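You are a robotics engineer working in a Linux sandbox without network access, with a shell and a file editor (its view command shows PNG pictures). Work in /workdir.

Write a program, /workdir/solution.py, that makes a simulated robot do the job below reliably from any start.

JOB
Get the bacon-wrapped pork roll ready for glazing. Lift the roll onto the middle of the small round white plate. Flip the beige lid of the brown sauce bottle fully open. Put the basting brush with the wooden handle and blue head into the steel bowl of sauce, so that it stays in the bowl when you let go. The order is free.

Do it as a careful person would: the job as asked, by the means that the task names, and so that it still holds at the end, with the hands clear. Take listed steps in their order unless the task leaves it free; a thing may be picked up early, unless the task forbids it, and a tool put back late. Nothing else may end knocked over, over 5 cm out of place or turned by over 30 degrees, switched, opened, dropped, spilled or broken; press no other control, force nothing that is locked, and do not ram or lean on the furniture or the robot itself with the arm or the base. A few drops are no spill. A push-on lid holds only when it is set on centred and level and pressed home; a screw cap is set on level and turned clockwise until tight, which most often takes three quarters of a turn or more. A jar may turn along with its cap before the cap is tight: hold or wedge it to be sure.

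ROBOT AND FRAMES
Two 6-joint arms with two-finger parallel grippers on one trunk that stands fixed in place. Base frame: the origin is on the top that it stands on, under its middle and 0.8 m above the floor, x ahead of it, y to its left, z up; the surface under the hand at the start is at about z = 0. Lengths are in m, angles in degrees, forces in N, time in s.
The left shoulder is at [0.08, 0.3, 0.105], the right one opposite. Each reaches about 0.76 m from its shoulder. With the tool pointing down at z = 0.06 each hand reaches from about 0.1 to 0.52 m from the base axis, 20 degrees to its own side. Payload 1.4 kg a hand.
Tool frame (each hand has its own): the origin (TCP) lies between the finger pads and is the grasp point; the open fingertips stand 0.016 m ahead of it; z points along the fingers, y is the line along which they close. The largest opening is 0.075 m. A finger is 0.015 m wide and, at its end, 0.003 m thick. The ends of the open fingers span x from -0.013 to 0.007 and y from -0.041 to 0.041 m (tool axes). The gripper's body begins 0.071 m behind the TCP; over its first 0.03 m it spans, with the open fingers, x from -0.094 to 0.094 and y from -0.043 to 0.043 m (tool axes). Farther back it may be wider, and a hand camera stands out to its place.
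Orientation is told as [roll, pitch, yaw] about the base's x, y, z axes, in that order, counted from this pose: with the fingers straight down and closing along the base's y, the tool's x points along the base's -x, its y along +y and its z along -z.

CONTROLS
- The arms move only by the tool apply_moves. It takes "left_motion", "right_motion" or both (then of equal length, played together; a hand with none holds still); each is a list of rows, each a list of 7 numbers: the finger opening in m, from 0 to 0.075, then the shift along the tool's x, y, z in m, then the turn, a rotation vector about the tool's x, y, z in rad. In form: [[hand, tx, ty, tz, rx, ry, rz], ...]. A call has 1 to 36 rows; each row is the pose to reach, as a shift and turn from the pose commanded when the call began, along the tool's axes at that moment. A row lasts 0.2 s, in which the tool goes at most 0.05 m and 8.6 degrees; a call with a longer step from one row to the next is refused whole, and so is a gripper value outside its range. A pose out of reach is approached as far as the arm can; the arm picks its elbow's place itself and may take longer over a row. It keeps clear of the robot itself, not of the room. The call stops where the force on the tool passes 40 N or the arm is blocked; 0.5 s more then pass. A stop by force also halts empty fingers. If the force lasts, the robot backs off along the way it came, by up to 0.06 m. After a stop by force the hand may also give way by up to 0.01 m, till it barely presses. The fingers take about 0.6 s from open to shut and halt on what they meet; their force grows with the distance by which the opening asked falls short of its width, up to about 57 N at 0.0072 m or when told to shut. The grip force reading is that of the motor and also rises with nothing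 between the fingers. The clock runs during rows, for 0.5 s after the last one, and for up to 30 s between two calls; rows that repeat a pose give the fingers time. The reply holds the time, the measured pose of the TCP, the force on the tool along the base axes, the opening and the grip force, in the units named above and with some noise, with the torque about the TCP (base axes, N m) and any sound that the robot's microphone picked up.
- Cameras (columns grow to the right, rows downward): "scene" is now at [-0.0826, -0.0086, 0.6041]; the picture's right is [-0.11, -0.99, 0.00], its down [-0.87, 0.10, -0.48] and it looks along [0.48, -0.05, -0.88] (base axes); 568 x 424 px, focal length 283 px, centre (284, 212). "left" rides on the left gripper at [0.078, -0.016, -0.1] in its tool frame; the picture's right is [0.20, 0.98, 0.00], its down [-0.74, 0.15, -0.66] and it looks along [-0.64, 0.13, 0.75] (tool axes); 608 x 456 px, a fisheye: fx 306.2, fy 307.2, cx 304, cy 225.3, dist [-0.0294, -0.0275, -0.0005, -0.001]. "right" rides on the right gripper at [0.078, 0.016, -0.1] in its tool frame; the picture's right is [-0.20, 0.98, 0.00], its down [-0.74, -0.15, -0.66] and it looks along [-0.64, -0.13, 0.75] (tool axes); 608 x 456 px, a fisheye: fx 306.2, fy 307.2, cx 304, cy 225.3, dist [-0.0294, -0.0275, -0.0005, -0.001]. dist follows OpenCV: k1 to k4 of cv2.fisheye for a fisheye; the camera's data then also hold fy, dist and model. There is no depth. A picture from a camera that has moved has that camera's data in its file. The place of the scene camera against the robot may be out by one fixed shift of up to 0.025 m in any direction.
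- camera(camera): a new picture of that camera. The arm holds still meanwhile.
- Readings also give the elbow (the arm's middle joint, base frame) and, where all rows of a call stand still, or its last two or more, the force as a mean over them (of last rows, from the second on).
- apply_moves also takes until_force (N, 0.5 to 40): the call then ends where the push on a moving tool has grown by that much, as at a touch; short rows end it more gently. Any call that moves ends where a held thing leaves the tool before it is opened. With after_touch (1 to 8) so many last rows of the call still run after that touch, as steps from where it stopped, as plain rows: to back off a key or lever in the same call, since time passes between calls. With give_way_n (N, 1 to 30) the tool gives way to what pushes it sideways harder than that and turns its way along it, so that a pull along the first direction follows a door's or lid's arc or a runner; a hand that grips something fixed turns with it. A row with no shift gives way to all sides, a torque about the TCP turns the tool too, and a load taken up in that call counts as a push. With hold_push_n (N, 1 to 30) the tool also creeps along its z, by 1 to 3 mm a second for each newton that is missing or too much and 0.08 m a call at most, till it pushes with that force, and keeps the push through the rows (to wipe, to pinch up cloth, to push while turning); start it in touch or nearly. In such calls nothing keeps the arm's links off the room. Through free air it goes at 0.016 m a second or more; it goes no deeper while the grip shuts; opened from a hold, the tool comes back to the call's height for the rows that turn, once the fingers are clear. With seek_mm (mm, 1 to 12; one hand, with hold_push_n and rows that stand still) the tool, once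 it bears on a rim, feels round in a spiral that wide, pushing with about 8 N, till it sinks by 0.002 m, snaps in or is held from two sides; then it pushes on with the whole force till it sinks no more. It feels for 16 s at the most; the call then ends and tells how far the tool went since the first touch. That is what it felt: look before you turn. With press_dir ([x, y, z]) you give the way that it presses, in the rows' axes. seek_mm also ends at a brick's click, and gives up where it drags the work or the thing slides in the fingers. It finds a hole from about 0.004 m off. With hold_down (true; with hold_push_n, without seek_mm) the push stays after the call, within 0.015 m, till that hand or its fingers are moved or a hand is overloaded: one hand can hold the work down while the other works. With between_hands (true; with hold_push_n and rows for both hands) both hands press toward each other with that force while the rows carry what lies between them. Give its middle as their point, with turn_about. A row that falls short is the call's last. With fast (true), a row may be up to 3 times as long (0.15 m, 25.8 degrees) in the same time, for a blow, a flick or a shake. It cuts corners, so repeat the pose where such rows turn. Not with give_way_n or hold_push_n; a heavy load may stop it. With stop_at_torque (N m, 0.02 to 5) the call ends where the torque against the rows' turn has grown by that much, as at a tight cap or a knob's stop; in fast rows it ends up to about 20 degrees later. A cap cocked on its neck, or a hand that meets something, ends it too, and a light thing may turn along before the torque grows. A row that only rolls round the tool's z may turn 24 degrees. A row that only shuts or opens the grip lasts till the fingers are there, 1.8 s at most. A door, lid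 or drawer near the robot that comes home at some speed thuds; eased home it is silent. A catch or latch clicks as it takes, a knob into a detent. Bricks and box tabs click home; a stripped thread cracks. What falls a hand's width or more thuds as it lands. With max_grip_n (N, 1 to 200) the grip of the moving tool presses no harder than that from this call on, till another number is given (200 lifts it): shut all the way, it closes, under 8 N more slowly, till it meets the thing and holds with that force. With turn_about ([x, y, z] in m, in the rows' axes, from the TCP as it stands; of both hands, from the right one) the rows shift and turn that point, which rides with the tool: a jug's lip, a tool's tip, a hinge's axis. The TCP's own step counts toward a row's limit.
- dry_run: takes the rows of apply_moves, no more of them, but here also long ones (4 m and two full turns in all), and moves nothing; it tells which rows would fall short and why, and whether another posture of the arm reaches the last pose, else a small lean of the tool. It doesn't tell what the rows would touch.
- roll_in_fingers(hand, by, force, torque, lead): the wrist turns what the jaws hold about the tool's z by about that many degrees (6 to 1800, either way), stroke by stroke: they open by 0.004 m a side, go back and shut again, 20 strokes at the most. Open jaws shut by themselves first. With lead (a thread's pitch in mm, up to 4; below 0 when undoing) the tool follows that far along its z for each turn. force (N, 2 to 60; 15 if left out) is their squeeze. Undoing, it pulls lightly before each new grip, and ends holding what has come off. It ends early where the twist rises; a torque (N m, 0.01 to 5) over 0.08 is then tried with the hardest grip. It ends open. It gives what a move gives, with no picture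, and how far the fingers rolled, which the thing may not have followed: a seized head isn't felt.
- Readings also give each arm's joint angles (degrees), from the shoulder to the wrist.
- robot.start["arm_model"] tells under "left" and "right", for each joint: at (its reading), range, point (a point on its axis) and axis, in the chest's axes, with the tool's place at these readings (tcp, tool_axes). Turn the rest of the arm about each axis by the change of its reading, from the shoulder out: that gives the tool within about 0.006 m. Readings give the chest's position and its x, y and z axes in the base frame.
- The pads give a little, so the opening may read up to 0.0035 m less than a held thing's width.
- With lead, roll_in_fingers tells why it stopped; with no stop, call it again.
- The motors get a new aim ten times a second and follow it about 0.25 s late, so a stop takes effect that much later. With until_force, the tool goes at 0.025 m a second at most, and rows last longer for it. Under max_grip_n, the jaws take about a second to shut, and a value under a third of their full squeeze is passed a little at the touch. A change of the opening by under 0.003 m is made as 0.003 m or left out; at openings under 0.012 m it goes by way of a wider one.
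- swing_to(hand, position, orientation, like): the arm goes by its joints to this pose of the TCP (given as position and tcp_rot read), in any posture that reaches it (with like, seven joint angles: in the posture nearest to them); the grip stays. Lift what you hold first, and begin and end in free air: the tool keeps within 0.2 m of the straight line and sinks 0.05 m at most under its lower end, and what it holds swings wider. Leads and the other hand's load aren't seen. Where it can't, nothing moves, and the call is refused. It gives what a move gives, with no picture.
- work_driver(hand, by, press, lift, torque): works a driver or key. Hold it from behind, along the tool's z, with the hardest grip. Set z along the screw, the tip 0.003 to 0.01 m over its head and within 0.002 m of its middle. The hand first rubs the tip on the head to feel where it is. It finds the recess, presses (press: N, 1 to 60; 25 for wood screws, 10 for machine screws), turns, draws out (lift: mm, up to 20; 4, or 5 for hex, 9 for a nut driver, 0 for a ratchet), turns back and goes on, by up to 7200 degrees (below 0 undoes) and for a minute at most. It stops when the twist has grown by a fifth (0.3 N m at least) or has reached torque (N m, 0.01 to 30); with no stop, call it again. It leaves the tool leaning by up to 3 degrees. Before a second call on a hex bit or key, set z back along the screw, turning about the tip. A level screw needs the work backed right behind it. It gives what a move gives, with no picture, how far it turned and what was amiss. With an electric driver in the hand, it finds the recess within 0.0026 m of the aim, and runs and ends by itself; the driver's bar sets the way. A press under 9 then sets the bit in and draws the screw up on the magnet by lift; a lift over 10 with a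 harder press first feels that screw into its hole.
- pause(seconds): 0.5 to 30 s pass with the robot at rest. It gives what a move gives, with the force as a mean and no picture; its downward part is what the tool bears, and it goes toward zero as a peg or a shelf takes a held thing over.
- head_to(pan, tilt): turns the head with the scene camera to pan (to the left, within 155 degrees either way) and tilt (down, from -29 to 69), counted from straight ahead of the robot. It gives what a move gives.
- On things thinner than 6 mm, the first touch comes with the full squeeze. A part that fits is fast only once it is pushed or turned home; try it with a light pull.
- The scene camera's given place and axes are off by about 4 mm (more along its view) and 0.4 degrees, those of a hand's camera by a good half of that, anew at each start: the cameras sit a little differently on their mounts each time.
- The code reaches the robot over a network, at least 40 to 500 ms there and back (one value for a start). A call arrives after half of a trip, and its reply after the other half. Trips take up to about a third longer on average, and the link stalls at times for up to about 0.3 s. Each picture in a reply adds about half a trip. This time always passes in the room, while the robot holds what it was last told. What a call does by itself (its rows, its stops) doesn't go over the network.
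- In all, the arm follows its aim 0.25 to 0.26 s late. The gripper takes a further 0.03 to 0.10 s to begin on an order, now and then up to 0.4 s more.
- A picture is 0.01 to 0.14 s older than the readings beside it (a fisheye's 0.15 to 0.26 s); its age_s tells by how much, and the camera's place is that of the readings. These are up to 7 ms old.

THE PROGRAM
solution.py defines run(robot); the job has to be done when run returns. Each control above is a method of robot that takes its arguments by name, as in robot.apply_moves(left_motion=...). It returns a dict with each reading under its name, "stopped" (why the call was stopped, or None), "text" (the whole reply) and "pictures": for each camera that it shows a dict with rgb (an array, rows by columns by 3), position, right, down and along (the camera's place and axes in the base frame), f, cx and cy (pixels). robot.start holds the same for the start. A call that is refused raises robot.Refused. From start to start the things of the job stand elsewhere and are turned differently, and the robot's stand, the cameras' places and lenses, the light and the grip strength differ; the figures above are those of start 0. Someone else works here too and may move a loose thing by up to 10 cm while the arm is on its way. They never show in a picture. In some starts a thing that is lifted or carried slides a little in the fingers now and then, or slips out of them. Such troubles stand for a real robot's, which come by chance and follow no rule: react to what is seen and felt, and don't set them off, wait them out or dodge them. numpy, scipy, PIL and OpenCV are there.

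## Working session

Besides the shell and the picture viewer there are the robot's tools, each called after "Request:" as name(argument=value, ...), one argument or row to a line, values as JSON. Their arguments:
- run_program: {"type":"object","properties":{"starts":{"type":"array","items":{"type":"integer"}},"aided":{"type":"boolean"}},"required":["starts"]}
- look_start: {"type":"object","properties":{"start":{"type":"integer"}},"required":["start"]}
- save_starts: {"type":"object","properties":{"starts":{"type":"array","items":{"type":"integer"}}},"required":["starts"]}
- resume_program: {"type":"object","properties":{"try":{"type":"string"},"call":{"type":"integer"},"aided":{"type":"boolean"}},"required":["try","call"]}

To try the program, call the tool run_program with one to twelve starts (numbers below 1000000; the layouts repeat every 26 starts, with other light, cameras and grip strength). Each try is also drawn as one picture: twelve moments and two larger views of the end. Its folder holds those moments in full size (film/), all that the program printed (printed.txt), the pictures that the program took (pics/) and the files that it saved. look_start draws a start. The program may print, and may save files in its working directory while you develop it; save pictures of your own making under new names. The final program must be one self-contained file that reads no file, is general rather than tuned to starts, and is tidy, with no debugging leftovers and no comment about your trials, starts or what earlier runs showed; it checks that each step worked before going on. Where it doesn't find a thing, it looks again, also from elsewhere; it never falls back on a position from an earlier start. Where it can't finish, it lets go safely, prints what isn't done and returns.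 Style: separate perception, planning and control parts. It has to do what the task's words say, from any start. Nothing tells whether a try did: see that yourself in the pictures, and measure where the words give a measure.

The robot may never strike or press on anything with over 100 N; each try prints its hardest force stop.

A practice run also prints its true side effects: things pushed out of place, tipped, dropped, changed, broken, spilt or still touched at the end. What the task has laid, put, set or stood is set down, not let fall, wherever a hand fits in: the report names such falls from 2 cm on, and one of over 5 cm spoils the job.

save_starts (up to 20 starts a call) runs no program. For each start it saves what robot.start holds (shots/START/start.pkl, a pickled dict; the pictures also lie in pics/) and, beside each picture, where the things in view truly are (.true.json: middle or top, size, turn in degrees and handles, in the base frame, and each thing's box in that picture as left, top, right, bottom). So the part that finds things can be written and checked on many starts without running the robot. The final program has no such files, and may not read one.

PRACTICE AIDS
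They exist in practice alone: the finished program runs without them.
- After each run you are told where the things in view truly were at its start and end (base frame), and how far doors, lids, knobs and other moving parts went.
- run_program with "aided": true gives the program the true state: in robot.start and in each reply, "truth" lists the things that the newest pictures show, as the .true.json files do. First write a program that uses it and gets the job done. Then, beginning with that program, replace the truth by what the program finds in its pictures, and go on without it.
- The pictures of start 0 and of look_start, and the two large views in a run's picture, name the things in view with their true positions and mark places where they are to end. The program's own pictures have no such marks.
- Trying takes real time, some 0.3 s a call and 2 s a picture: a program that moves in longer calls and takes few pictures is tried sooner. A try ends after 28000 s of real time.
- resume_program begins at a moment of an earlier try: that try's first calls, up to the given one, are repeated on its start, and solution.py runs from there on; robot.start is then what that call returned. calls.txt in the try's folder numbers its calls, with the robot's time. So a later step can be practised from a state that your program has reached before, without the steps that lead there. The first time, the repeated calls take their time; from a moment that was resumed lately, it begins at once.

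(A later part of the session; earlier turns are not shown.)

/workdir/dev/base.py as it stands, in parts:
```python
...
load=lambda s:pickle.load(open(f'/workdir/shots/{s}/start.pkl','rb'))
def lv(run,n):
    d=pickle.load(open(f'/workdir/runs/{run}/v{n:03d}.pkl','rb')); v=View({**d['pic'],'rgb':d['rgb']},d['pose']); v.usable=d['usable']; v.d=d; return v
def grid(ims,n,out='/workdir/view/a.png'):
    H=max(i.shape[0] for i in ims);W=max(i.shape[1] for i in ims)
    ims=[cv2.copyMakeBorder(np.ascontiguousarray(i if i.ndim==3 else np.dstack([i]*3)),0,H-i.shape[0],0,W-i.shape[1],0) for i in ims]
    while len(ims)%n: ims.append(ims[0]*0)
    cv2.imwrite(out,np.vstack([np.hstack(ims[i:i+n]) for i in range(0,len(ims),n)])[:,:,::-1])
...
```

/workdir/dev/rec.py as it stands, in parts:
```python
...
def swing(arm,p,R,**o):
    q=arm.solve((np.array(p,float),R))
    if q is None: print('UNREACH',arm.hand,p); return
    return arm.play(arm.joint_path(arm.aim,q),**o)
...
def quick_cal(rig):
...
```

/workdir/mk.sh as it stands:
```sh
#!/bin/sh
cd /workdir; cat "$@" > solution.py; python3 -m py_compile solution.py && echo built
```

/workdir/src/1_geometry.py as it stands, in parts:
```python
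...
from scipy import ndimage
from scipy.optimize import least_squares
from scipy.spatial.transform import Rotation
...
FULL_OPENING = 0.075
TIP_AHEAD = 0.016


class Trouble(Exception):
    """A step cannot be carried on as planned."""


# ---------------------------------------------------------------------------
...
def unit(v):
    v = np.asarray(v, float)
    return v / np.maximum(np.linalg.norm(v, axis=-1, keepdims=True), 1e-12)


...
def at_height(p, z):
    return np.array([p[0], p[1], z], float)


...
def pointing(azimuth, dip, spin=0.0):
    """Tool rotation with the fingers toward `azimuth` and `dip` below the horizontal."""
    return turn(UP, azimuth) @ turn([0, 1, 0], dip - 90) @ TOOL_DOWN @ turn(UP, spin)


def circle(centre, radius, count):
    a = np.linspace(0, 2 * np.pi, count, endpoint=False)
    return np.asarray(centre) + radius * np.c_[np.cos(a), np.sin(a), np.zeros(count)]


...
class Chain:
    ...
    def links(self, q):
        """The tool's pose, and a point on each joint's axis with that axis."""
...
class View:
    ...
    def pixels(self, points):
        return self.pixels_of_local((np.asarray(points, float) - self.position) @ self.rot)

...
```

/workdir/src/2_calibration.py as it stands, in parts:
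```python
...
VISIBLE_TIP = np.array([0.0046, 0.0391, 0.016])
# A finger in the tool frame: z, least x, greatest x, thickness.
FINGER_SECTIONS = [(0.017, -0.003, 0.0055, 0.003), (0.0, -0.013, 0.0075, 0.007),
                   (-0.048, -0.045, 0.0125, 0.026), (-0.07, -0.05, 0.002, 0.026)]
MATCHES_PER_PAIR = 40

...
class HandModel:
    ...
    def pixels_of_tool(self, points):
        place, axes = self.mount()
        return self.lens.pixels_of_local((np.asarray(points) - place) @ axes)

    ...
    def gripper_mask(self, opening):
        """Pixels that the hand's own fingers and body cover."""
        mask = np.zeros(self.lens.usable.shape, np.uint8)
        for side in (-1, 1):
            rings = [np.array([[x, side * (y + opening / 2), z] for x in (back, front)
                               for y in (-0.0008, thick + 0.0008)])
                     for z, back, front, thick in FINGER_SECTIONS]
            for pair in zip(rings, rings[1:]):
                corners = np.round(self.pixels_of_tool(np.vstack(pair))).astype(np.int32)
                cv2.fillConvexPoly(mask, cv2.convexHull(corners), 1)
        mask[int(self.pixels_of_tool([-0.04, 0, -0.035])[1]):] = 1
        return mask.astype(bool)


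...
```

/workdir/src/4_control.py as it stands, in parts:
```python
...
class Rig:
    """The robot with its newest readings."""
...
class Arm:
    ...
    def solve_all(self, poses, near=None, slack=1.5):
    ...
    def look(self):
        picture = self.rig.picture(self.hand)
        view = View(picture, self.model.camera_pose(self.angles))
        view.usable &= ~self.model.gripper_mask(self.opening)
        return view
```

View /workdir/view/a.png

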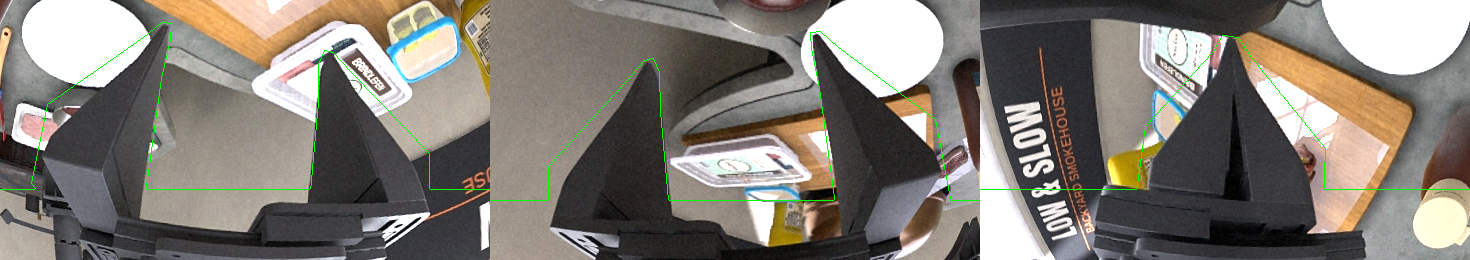

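Request:
run_program(
  starts=[0],
  aided=true,
)

```text
start 0: the program ran to its end; ended at 41 s after 46 calls; force stops 1, the hardest at 43 N; side effects: sauce bottle is still touched; picture: runs/007_start0/film.png
truly, at the start (base frame, m): bacon-wrapped pork roll middle [0.438, 0.284, 0.043]; side plate top [0.38, -0.02, 0.006], turned -90.0 degrees; sauce flip lid middle [0.239, 0.1, 0.191], turned to -0.0 degrees (shut 0.0, open 150.0); pastry brush middle [0.251, -0.171, 0.022], turned -92.0 degrees; steel sauce bowl middle [0.44, -0.185, 0.026], turned -90.0 degrees; clear zip bag middle [0.466, 0.287, 0.02], its own corners [[0.355, 0.435, 0.02], [0.329, 0.163, 0.02], [0.578, 0.139, 0.02], [0.604, 0.411, 0.02]], 100% lying open; pounded pork cutlet middle [0.376, -0.386, 0.007]; ham slice middle [0.487, -0.337, 0.003], its own corners [[0.437, -0.287, 0.003], [0.437, -0.387, 0.003], [0.537, -0.387, 0.003], [0.537, -0.287, 0.003]], 100% lying open; white prep tray middle [0.485, -0.39, 0.008], turned -90.0 degrees; tongs middle [0.268, -0.386, 0.015], turned -90.0 degrees; slab of sliced bacon middle [0.354, 0.474, 0.026]; shaker flap middle [0.539, 0.442, 0.167], turned to 62.0 degrees (shut 0.0, open 130.0); black sifter cap middle [0.542, 0.448, 0.145], turned -90.0 degrees; barbecue rub shaker middle [0.542, 0.448, 0.086], turned -90.0 degrees; Swiss cheese slice middle [0.487, -0.445, 0.003], its own corners [[0.442, -0.4, 0.003], [0.442, -0.49, 0.003], [0.532, -0.49, 0.003], [0.532, -0.4, 0.003]], 100% lying open; bamboo cutting board middle [0.59, 0.287, 0.01], turned -92.0 degrees
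truly, at the end (base frame, m): bacon-wrapped pork roll middle [0.438, 0.284, 0.043]; sauce flip lid middle [0.258, 0.104, 0.191], turned to -0.0 degrees (shut 0.0, open 150.0); pastry brush middle [0.251, -0.171, 0.022], turned -92.0 degrees; steel sauce bowl middle [0.44, -0.185, 0.026], turned -90.0 degrees; barbecue sauce bottle middle [0.257, 0.104, 0.094], turned -84.0 degrees; side plate middle [0.38, -0.02, 0.01], turned -90.0 degrees; clear zip bag middle [0.466, 0.287, 0.02], its own corners [[0.355, 0.435, 0.02], [0.329, 0.163, 0.02], [0.578, 0.139, 0.02], [0.604, 0.411, 0.02]], 100% lying open; bamboo cutting board middle [0.59, 0.287, 0.01], turned -92.0 degrees; slab of sliced bacon middle [0.354, 0.474, 0.026]; bacon wrapper middle [0.346, 0.498, 0.018], its own corners [[0.187, 0.54, 0.023], [0.229, 0.368, 0.0], [0.525, 0.465, 0.02], [0.382, 0.596, 0.07]], 99% lying open; shaker flap middle [0.539, 0.442, 0.167], turned to 62.0 degrees (shut 0.0, open 130.0)
truly, parts that move: sauce flip lid turns from 0 (shut) to 150 (open) degrees: -0 at the start, -0 to -0 on the way, -0 at the end; shaker flap turns from 0 (shut) to 130 (open) degrees: 62 at the start, 62 to 62 on the way, 62 at the end
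0.2168] err [ -1.4  -0.6 -12.7] F [-0.4 -1.9 -4.6] w 0.0 0.1 
   lid (-0.0, [0.283, 0.111, 0.187], [-0.14, 0.99, 0.0]) ([0.263, 0.109, 0.093], 0)
     L [22.3  7.9 14.6] [0.6 4.9 1.3]
r t27.6 aim [0.2196 0.0566 0.2218] err [ -1.1  -0.3 -17.2] F [-0.1 -3.4 -5. ] w 0.0 0.1 
   lid (-0.0, [0.283, 0.111, 0.187], [-0.13, 0.99, 0.0]) ([0.263, 0.109, 0.093], 0)
     L [22.2  7.8 14.6] [1. 5. 2.]
r t28.9 aim [0.2196 0.0566 0.2268] err [ -1.5  -0.8 -20.1] F [ 0.9 -2.8 -4.5] w 0.0 0.1 
   lid (-0.0, [0.283, 0.111, 0.187], [-0.13, 0.99, 0.0]) ([0.262, 0.108, 0.093], 0)
     L [21.8  7.1 14.6] [1.5 3.9 1. ]
r t30.2 aim [0.2196 0.0566 0.2318] err [ -1.5  -1.3 -22.5] F [ 1.3 -3.4 -6.3] w 0.0 0.0 
   lid (-0.0, [0.282, 0.11, 0.187], [-0.12, 0.99, 0.0]) ([0.261, 0.107, 0.093], 0)
     L [20.9  6.7 14.7] [0.4 4.5 2. ]
r t31.5 aim [0.2196 0.0566 0.2368] err [ -1.7  -1.6 -23.7] F [ 1.  -2.4 -6.3] w 0.0 0.1 
   lid (-0.0, [0.282, 0.109, 0.187], [-0.12, 0.99, 0.0]) ([0.261, 0.107, 0.093], 0)
     L [20.4  6.2 14.7] [0.2 4.1 1.9]
r t32.8 aim [0.2196 0.0566 0.2418] err [ -1.7  -2.3 -25.9] F [ 0.5 -4.6 -6.5] w 0.0 0.1 
   lid (-0.0, [0.281, 0.109, 0.187], [-0.12, 0.99, 0.0]) ([0.26, 0.106, 0.093], 0)
     L [19.8  5.3 14.6] [0.8 2.8 1.1]
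r t34.1 aim [0.2196 0.0566 0.2468] err [ -1.8  -2.2 -29.5] F [ 1.1 -2.1 -8.2] w 0.0 0.0 
   lid (-0.0, [0.281, 0.109, 0.187], [-0.12, 0.99, 0.0]) ([0.26, 0.106, 0.093], 0)
     L [19.6  5.1 14.6] [0.3 3.9 2.1]
r t35.4 aim [0.2196 0.0566 0.2518] err [ -2.   -2.8 -31.3] F [ 2.6 -3.9 -7.8] w 0.0 0.0 
   lid (-0.0, [0.281, 0.108, 0.187], [-0.11, 0.99, -0.01]) ([0.259, 0.105, 0.094], 1)
     L [18.9  4.5 15. ] [0.3 4.1 1.9]
r t36.7 aim [0.2196 0.0566 0.2568] err [ -1.5  -2.9 -34.6] F [ 0.9 -3.2 -9.1] w 0.0 0.1 
   lid (-0.0, [0.28, 0.108, 0.187], [-0.11, 0.99, -0.01]) ([0.258, 0.104, 0.094], 1)
     L [18.5  4.1 15.1] [0.2 4.  2.7]
r t38.0 aim [0.2196 0.0566 0.2618] err [-3.4  3.5 -9.1] F [ 0.2 -0.7 -0.9] w 0.0 0.0 
   lid (-0.0, [0.279, 0.107, 0.187], [-0.1, 0.99, -0.01]) ([0.258, 0.104, 0.094], 1)
     L [17.9  3.9 14.9] [-1.5  0.9  2. ]
r t39.3 aim [0.2196 0.0566 0.2668] err [-3.   4.3 -5.3] F [ 0.9  0.6 -0.9] w 0.0 0.1 
   lid (-0.0, [0.279, 0.107, 0.187], [-0.1, 1.0, -0.01]) ([0.257, 0.104, 0.094], 1)
     L [17.8  3.8 14.9] [-0.6  1.6  0.7]
r t40.7 aim [0.2196 0.0566 0.2718] err [-3.7  4.7 -3.8] F [0.4 1.5 0.7] w 0.0 0.0 
   lid (-0.0, [0.279, 0.107, 0.187], [-0.1, 1.0, -0.01]) ([0.257, 0.104, 0.094], 1)
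     L [17.8  3.8 15. ] [-0.4  0.9  2.1]
```

```bash
cd /workdir; head -28 runs/007_start0/printed.txt | cut -c1-260; python3 - <<'E'
exec(open('/workdir/dev/base.py').read())
ims=[cv2.resize(np.clip(lv('007_start0',n).rgb*1.4,0,255).astype(np.uint8),(456,342),interpolation=cv2.INTER_AREA) for n in (1,2,3,4,5,6,7,8)]
grid(ims,4)
E
```

```text
l t1.8 aim [0.33 0.3  0.24] err [-1.3 -0.3 -1.6] F [ 1.8 -2.2  1. ] w 0.075 0.1 
r t3.6 aim [ 0.33 -0.3   0.24] err [-1.5 -0.5 -1.5] F [ 1.4 -0.3  1.8] w 0.075 0.1 
l t6.0 aim [0.205  0.1606 0.214 ] err [-1.   1.2 -0.1] F [0.5 0.1 2. ] w 0.075 0.0 
   cap [0.2304 0.0966 0.1912] 0.89 1.0
l t8.2 aim [0.2074 0.1363 0.1406] err [-0.5  1.6 -0.7] F [-0.3  0.6  2.3] w 0.075 0.0 
   cap [0.2361 0.0872 0.1949] 0.57 1.0
l t10.1 aim [0.2374 0.0849 0.1185] err [-1.4  0.3 -0.7] F [-0.4  0.8  2.2] w 0.075 0.0 
   lid (-0.0, [0.261, 0.1, 0.187], [0.0, 1.0, 0.0]) ([0.24, 0.1, 0.093], 0)
l t12.5 aim [0.2374 0.0849 0.1185] err [-0.8  0.   0.1] F [-0.3 -0.4  0.9] w 0.0584 28.3 
   lid (-0.0, [0.262, 0.099, 0.187], [0.0, 1.0, 0.0]) ([0.241, 0.1, 0.093], 0)
l t13.8 aim [0.2374 0.0849 0.1035] err [ 2.5 -6.2 12.3] F [-2.2  2.   7.7] w 0.058 30.7 
   lid (-0.0, [0.265, 0.093, 0.187], [0.03, 1.0, 0.01]) ([0.244, 0.095, 0.094], 1)
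r t19.1 aim [0.1871 0.0345 0.2358] err [ 0.3  0.1 -1.6] F [-0.3  0.9  2.4] w 0.0 0.0 
   cap [0.2325 0.1069 0.1846] 0.64 1.0
r t21.1 aim [0.188  0.0643 0.1812] err [14.7 -9.3 17.5] F [ -3.6 -18.6   6.6] w 0.0002 1.9 
   cap [0.2349 0.101  0.1853] 0.64 1.0
r t22.4 aim [0.2196 0.0566 0.2018] err [0. 0. 0.] F [ 0.5 -2.2  1.2] w 0.0 1.2 stopped in row 3 (right hand): the force on the tool passed its limit at 43 N (the readings are from after the stop) (hand on the other arm); the commanded pose is now the measured 
   cap [0.2469 0.1084 0.189 ] 0.44 1.0
   lid (-0.0, [0.284, 0.113, 0.187], [-0.15, 0.99, 0.0]) ([0.264, 0.11, 0.093], 0)
r t23.7 aim [0.2196 0.0566 0.2068] err [-0.7 -0.  -4.3] F [-0.7 -5.3 -1.4] w 0.0 0.0 
   lid (-0.0, [0.284, 0.112, 0.187], [-0.14, 0.99, 0.0]) ([0.264, 0.11, 0.093], 0)
     L [23.4  8.7 14.8] [0.8 6.8 2.4]
r t25.1 aim [0.2196 0.0566 0.2118] err [-0.3  0.1 -8.6] F [-0.9 -4.8 -2.4] w 0.0 0.1 
   lid (-0.0, [0.284, 0.112, 0.187], [-0.14, 0.99, 0.0]) ([0.264, 0.11, 0.093], 0)
     L [23.4  8.7 14.8] [0.5 5.7 2.4]
r t26.3 aim [0.2196 0.0566 0.2168] err [ -1.4  -0.6 -12.7] F [-0.4 -1.9 -4.6] w 0.0 0.1 
   lid (-0.0, [0.283, 0.111, 0.187], [-0.14, 0.99, 0.0]) ([0.263, 0.109, 0.093], 0)
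     L [22.3  7.9 14.6] [0.6 4.9 1.3]
```

View /workdir/view/a.png

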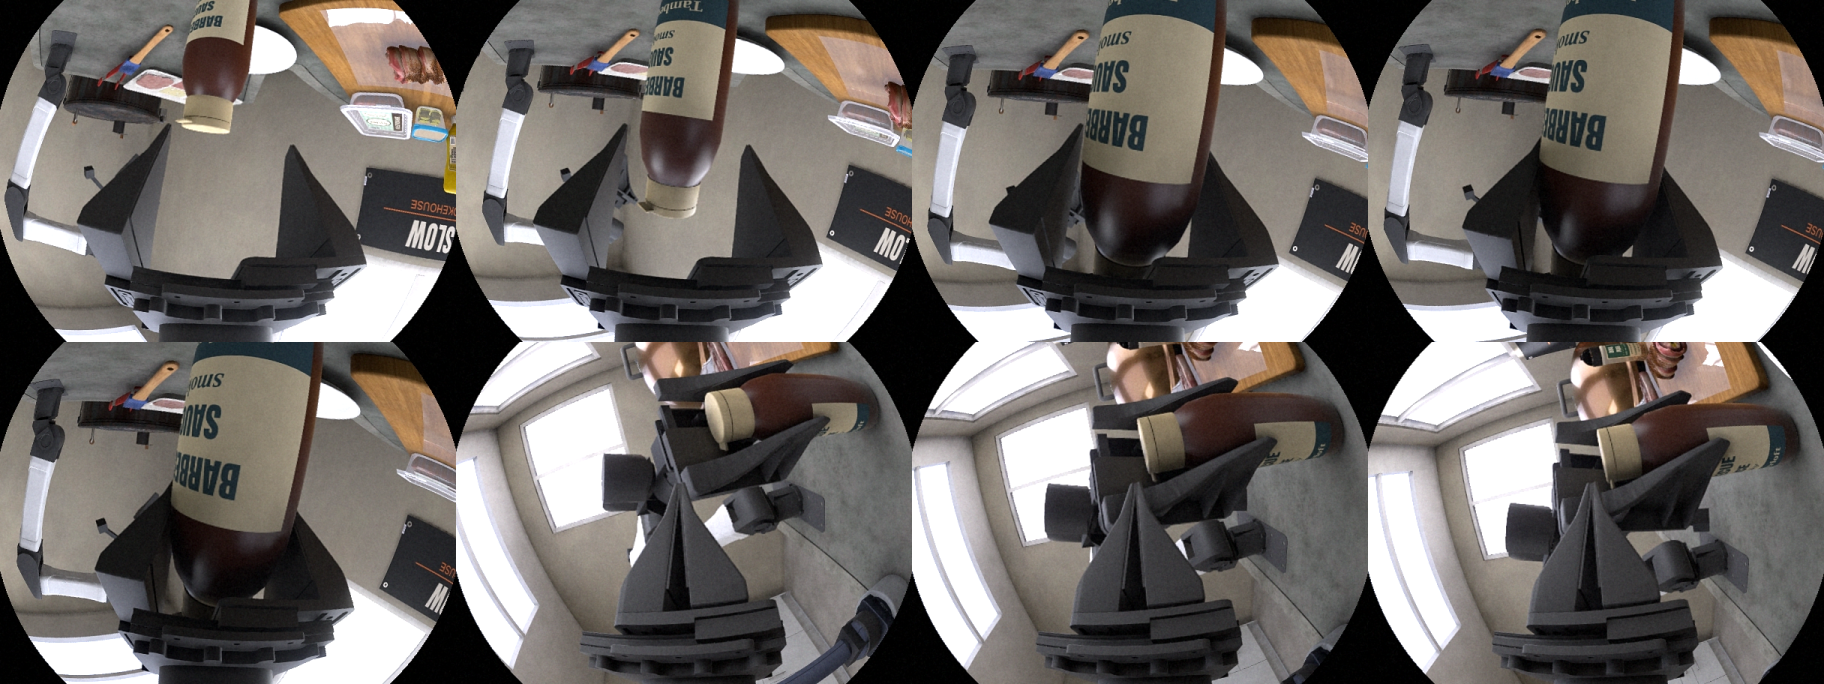

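```bash
cd /workdir; cat > dev/e6.py <<'E'
def run(robot):
    rig=Rig(robot); quick_cal(rig); L,R=rig.arms['left'],rig.arms['right']; VERB[0]=False
    P=np.array([.42,0.14,.24])
    rot=max((pointing(55,5,sp) for sp in (90,-90)),key=lambda r:r[0,0])
    swing(R,[.33,-.13,.30],rot,rest=1,grip=0,max_grip_n=10)
    for g in (0.06,0.0):
        for sp in (0,90,-90):
            swing(L,P,pointing(0,45,sp),grip=g,rest=2); R.look(); pickle.dump(L.pose,open(f'L{_n[0]:03d}.pk','wb'))
E
./mk.sh src/[1234]_*.py dev/rec.py dev/e6.py
```

```text
built
```

Request:
run_program(
  starts=[0],
)

```text
start 0: the program ran to its end; ended at 33 s after 15 calls; force stops 0; side effects: none; picture: runs/008_start0/film.png
truly, at the start (base frame, m): bacon-wrapped pork roll middle [0.438, 0.284, 0.043]; side plate top [0.38, -0.02, 0.006], turned -90.0 degrees; sauce flip lid middle [0.239, 0.1, 0.191], turned to -0.0 degrees (shut 0.0, open 150.0); pastry brush middle [0.251, -0.171, 0.022], turned -92.0 degrees; steel sauce bowl middle [0.44, -0.185, 0.026], turned -90.0 degrees; clear zip bag middle [0.466, 0.287, 0.02], its own corners [[0.355, 0.435, 0.02], [0.329, 0.163, 0.02], [0.578, 0.139, 0.02], [0.604, 0.411, 0.02]], 100% lying open; pounded pork cutlet middle [0.376, -0.386, 0.007]; ham slice middle [0.487, -0.337, 0.003], its own corners [[0.437, -0.287, 0.003], [0.437, -0.387, 0.003], [0.537, -0.387, 0.003], [0.537, -0.287, 0.003]], 100% lying open; white prep tray middle [0.485, -0.39, 0.008], turned -90.0 degrees; tongs middle [0.268, -0.386, 0.015], turned -90.0 degrees; slab of sliced bacon middle [0.354, 0.474, 0.026]; shaker flap middle [0.539, 0.442, 0.167], turned to 62.0 degrees (shut 0.0, open 130.0); black sifter cap middle [0.542, 0.448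, 0.145], turned -90.0 degrees; barbecue rub shaker middle [0.542, 0.448, 0.086], turned -90.0 degrees; Swiss cheese slice middle [0.487, -0.445, 0.003], its own corners [[0.442, -0.4, 0.003], [0.442, -0.49, 0.003], [0.532, -0.49, 0.003], [0.532, -0.4, 0.003]], 100% lying open; bamboo cutting board middle [0.59, 0.287, 0.01], turned -92.0 degrees
truly, at the end (base frame, m): bacon-wrapped pork roll middle [0.438, 0.284, 0.043]; side plate top [0.38, -0.02, 0.006], turned -90.0 degrees; sauce flip lid middle [0.239, 0.1, 0.191], turned to -0.0 degrees (shut 0.0, open 150.0); pastry brush middle [0.251, -0.171, 0.022], turned -92.0 degrees; steel sauce bowl middle [0.44, -0.185, 0.026], turned -90.0 degrees; barbecue sauce bottle middle [0.24, 0.1, 0.093], turned -90.0 degrees; clear zip bag middle [0.466, 0.287, 0.02], its own corners [[0.355, 0.435, 0.02], [0.329, 0.163, 0.02], [0.578, 0.139, 0.02], [0.604, 0.411, 0.02]], 100% lying open; side plate middle [0.38, -0.02, 0.01], turned -90.0 degrees; bamboo cutting board middle [0.59, 0.287, 0.01], turned -92.0 degrees; shaker flap middle [0.539, 0.442, 0.167], turned to 62.0 degrees (shut 0.0, open 130.0); black sifter cap middle [0.542, 0.448, 0.145], turned -90.0 degrees; barbecue rub shaker middle [0.542, 0.448, 0.086], turned -90.0 degrees; white meat tray middle [0.732, 0.169, 0.045], turned -92.0 degrees; pickle slice middle [0.696, 0.301, 0.045], turned -90.0 degrees; sliced ham pack middle [0.731, 0.169, 0.036]; Swiss cheese pack middle [0.746, 0.172, 0.054]
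truly, parts that move: sauce flip lid turns from 0 (shut) to 150 (open) degrees: -0 at the start, -0 to -0 on the way, -0 at the end; shaker flap turns from 0 (shut) to 130 (open) degrees: 62 at the start, 62 to 62 on the way, 62 at the end
l t1.8 aim [0.33 0.3  0.24] err [-1.5 -0.7 -1.5] F [ 1.8 -1.1  1.3] w 0.075 0.1 
r t3.6 aim [ 0.33 -0.3   0.24] err [-0.9  0.2 -1.8] F [ 1.1 -1.9  2.2] w 0.075 0.0
```

```bash
cd /workdir; python3 - <<'E'
exec(open('/workdir/dev/base.py').read())
ims=[]
for n,ax,off in ((1,0,-.03),(2,1,-.04),(3,1,-.04),(4,0,-.02),(5,1,-.04)):
    v=lv('008_start0',n); p,R=pickle.load(open(f'runs/008_start0/L{n:03d}.pk','rb'))
    Z,A=np.meshgrid(np.arange(-.27,.03,.0006),np.arange(-.125,.115,.0006),indexing='ij'); X=np.zeros(Z.shape+(3,)); X[...,2]=Z; X[...,ax]=A; X[...,1-ax]=off
    u=v.pixels(p+X@R.T).astype(np.float32); im=cv2.remap(v.rgb,u[...,0],u[...,1],cv2.INTER_CUBIC); im=(255*(im/255.)**.55).astype(np.uint8)
    for z in np.arange(-.26,.03,.02):
        for a in np.arange(-.12,.11,.02): cv2.circle(im,(int((a+.125)/.0006),int((z+.27)/.0006)),3 if abs(a)<1e-6 and abs(z*10-round(z*10))<1e-6 else 1,(255,0,0),-1)
    ims.append(im); print(R.T@(v.position-p))
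grid(ims,5)
E
```

```text
[ 0.0174 -0.3976 -0.0902]
[-0.3947 -0.024  -0.0939]
[ 0.3959  0.0195 -0.0954]
[ 0.0252 -0.3953 -0.0918]
[-0.3958 -0.0235 -0.0924]
```

View /workdir/view/a.png

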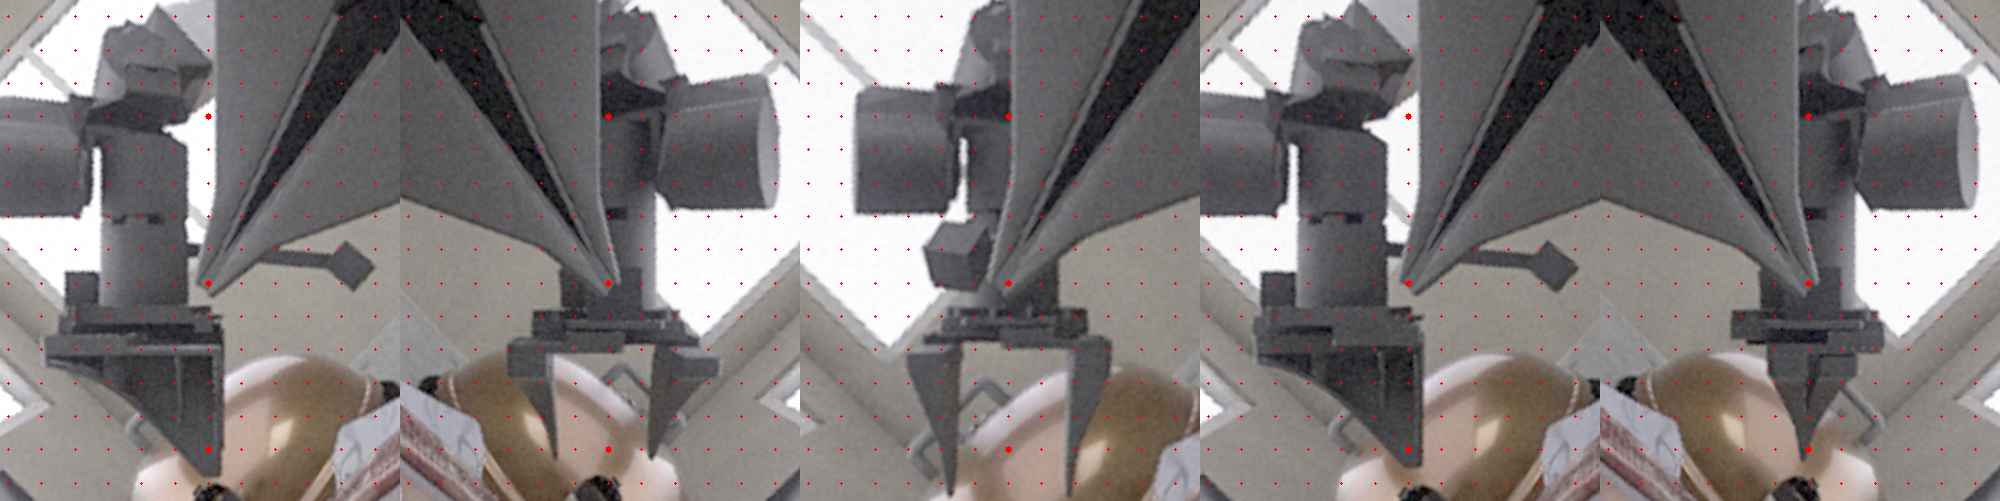

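```bash
cd /workdir; python3 - <<'E'
s=open('src/2_calibration.py').read()
a=s.index('# A finger in'); b=s.index('MATCHES_PER_PAIR')
s=s[:a]+s[b:]
s=s.replace("for z, back, front, thick in FINGER_SECTIONS]","for z, back, front, thick in FINGER_SECTIONS[:-1]]").replace("mask[int(self.pixels_of_tool([-0.04, 0, -0.035])[1]):] = 1","mask[int(self.pixels_of_tool([-0.09, 0, -0.05])[1]):] = 1")
open('src/2_calibration.py','w').write(s)
s=open('src/1_geometry.py').read()
s=s.replace("TIP_AHEAD = 0.016\n","""TIP_AHEAD = 0.016
# Sections through a finger in the tool frame: z, least x, greatest x, thickness.
FINGER_SECTIONS = [(0.0165, -0.003, 0.006, 0.0025), (0.0, -0.013, 0.0075, 0.006),
                   (-0.02, -0.026, 0.0075, 0.016), (-0.035, -0.04, 0.0075, 0.024),
                   (-0.045, -0.06, 0.0075, 0.028), (-0.052, -0.096, 0.0075, 0.028),
                   (-0.066, -0.096, 0.0075, 0.028)]
""")
open('src/1_geometry.py','w').write(s)
E
cat > src/5_planning.py <<'E'

# ---------------------------------------------------------------------------
# Planning: the arms as spheres, the things as upright cylinders
# ---------------------------------------------------------------------------

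def finger_points(opening):
    points = [[x, side * (opening / 2 + y), z] for z, back, front, thick in FINGER_SECTIONS
              for x in np.linspace(back, front, 2 + int((front - back) / 0.018))
              for y in (0, thick) for side in (-1, 1)]
    return np.array(points)


def beads(start, end, radius, count):
    return np.c_[np.linspace(start, end, count), np.full(count, radius)]


def hand_spheres(camera):
    """Palm, motor and camera in the tool frame, as rows of x, y, z, radius."""
    palm = [[x, y, -0.074, 0.012] for x in np.linspace(-0.085, -0.003, 6)
            for y in np.linspace(-0.036, 0.036, 5)]
    behind = np.asarray(camera) + [0.008, 0, -0.01]
    return np.vstack([palm, beads([-0.042, 0, -0.1], [-0.042, 0, -0.2], 0.031, 5),
                      beads([0, behind[1], -0.122], behind, 0.007, 5), [[*behind, 0.019]]])


class Body:
    """One arm's shape in one posture."""

    def __init__(self, arm, q, opening):
        p, rot, points, axes = arm.chain.links(q + arm.model.offsets)
        rigid = hand_spheres(arm.model.told_mount[0])
        fingers = finger_points(opening)
        self.fingers = np.c_[p + fingers @ rot.T, np.zeros(len(fingers))]
        self.hand = np.c_[p + rigid[:, :3] @ rot.T, rigid[:, 3]]
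        outward = unit(points[4] - points[5] - axes[5] * (axes[5] @ (points[4] - points[5])))
        self.upper = np.vstack([beads(at_height(points[0], 0.03), points[1], 0.05, 3),
                                beads(points[1], points[2], 0.042, 7)])
        self.fore = np.vstack([beads(points[2], points[3], 0.045, 7),
                               beads(points[4], points[4] + 0.03 * outward, 0.042, 2)])

    def spheres(self):
        return np.vstack([self.fingers, self.hand, self.fore, self.upper])


def gap(a, b):
    return float((cdist(a[:, :3], b[:, :3]) - a[:, 3:] - b[:, 3]).min())


def cylinder_gap(spheres, centre, radius, top):
    out = np.hypot(spheres[:, 0] - centre[0], spheres[:, 1] - centre[1]) - radius
    above = spheres[:, 2] - top
    distance = np.hypot(np.maximum(out, 0), np.maximum(above, 0)) + np.minimum(np.maximum(out, above), 0)
    return float((distance - spheres[:, 3]).min())

E
sed -i 's/^from scipy.optimize import least_squares/from scipy.optimize import least_squares\nfrom scipy.spatial.distance import cdist/' src/1_geometry.py
cat >> dev/base.py <<'E'
for f in sorted(glob.glob('/workdir/src/[45]_*.py')): exec(open(f).read())
class Fake:
    def __init__(s,n): s.start=load(n)
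E
python3 - <<'E'
exec(open('/workdir/dev/base.py').read())
rig=Rig(Fake(0)); seed=np.array([55,-20,130,0,90,0.])
for by in (.1,.05,0):
  B=np.array([.24,by,.194]); lidv=np.array([[.24+x,by+y,z,.004] for x in (.03,.045,.06,.07) for y in (-.019,.019) for z in (.19,.215,.235)])
  for hh,oh,s in (('left','right',-1),('right','left',1)):
    H,O=rig.arms[hh],rig.arms[oh]; res=[]
    ops=[]
    for az in (40,50,60,70,80):
        for dip in (5,10,15):
            R=max((pointing(-az*s,dip,sp) for sp in (90,-90)),key=lambda r:r[0,0])
            qs=O.solve_all([(B+d-R@[.001,0,.016],R) for d in ([-.0265,0,-.014]-R[:,2]*.03,[-.0265,0,-.014],[-.02,0,.03],[.02,0,.03],[.065,0,.02])],seed,2)
            if qs: ops.append((az,dip,np.vstack([Body(O,q,0).spheres() for q in qs]),min(gap(Body(O,q,0).hand,Body(O,q,0).upper) for q in qs)))
    for az in (60,70,80,90,100):
        for dip in (0,5,10,15):
            for z in (.11,.125):
                R=pointing(az*s,dip); G=at_height(B,z); qs=H.solve_all([(G-R[:,2]*.055,R),(G,R)],seed,2)
                if not qs: continue
                b=Body(H,qs[1],.06); b0=Body(H,qs[0],.075); hs=b.spheres()
                c=[cylinder_gap(b.hand,B,.03,.195),(b.hand[:,2]-b.hand[:,3]).min(),gap(b0.hand,b0.upper),gap(hs,lidv)]
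                for o in ops:
                    g=gap(hs,o[2]); res.append((min(g,c[0]*1.5,c[1],c[2],c[3],o[3]),az,dip,z,o[0],o[1],np.round(np.r_[g,c,o[3]]*1000)))
    res.sort(key=lambda r:-r[0]); print(by,'holder',hh,[(o[0],o[1]) for o in ops])
    for oa in (50,60,70):
        for r in [r for r in res if r[4]==oa][:1]: print('   ',r[1:])
E
```

```text
0.1 holder left [(40, 5), (40, 10), (40, 15), (50, 5), (50, 10), (50, 15), (60, 5), (60, 10), (60, 15), (70, 5), (70, 10), (70, 15), (80, 5), (80, 10), (80, 15)]
    (80, 5, 0.125, 50, 5, array([ 23.,  26.,  28.,  60.,  22., 157.]))
    (80, 5, 0.125, 60, 5, array([ 26.,  26.,  28.,  60.,  22., 131.]))
    (80, 5, 0.125, 70, 5, array([ 26.,  26.,  28.,  60.,  22., 112.]))
0.1 holder right [(40, 5), (40, 10), (40, 15), (50, 5), (50, 10), (50, 15), (60, 15), (70, 15)]
    (80, 5, 0.125, 50, 10, array([ 25.,  26.,  30., 123.,  22.,  40.]))
    (80, 5, 0.125, 60, 15, array([ 26.,  26.,  30., 123.,  22.,  51.]))
    (80, 5, 0.125, 70, 15, array([ 27.,  26.,  30., 123.,  22.,  51.]))
0.05 holder left [(40, 5), (40, 10), (40, 15), (50, 5), (50, 10), (50, 15), (60, 5), (60, 10), (60, 15), (70, 5), (70, 10), (70, 15), (80, 5), (80, 10), (80, 15)]
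    (80, 5, 0.125, 50, 5, array([ 23.,  26.,  28.,  63.,  22., 117.]))
    (80, 5, 0.125, 60, 5, array([26., 26., 28., 63., 22., 88.]))
    (80, 5, 0.125, 70, 5, array([26., 26., 28., 63., 22., 71.]))
0.05 holder right [(40, 5), (40, 10), (40, 15), (50, 5), (50, 10), (50, 15), (60, 5), (60, 10), (60, 15), (70, 5), (70, 10), (70, 15), (80, 5), (80, 10), (80, 15)]
    (80, 5, 0.125, 50, 5, array([23., 26., 30., 92., 22., 43.]))
    (80, 5, 0.125, 60, 5, array([26., 26., 30., 92., 22., 23.]))
    (80, 5, 0.125, 70, 10, array([27., 26., 30., 92., 22., 40.]))
0 holder left [(40, 5), (40, 10), (40, 15), (50, 5), (50, 10), (50, 15), (60, 5), (60, 10), (60, 15), (70, 5), (70, 10), (70, 15), (80, 5), (80, 10), (80, 15)]
    (80, 5, 0.125, 50, 5, array([23., 26., 28., 71., 22., 77.]))
    (80, 5, 0.125, 60, 5, array([26., 26., 28., 71., 22., 50.]))
    (80, 5, 0.125, 70, 5, array([26., 26., 28., 71., 22., 38.]))
0 holder right [(40, 5), (40, 10), (40, 15), (50, 5), (50, 10), (50, 15), (60, 5), (60, 10), (60, 15), (70, 5), (70, 10), (70, 15), (80, 5), (80, 10), (80, 15)]
    (80, 5, 0.125, 50, 5, array([23., 26., 30., 71., 22., 77.]))
    (80, 5, 0.125, 60, 5, array([26., 26., 30., 71., 22., 50.]))
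    (80, 5, 0.125, 70, 5, array([26., 26., 30., 71., 22., 38.]))
```

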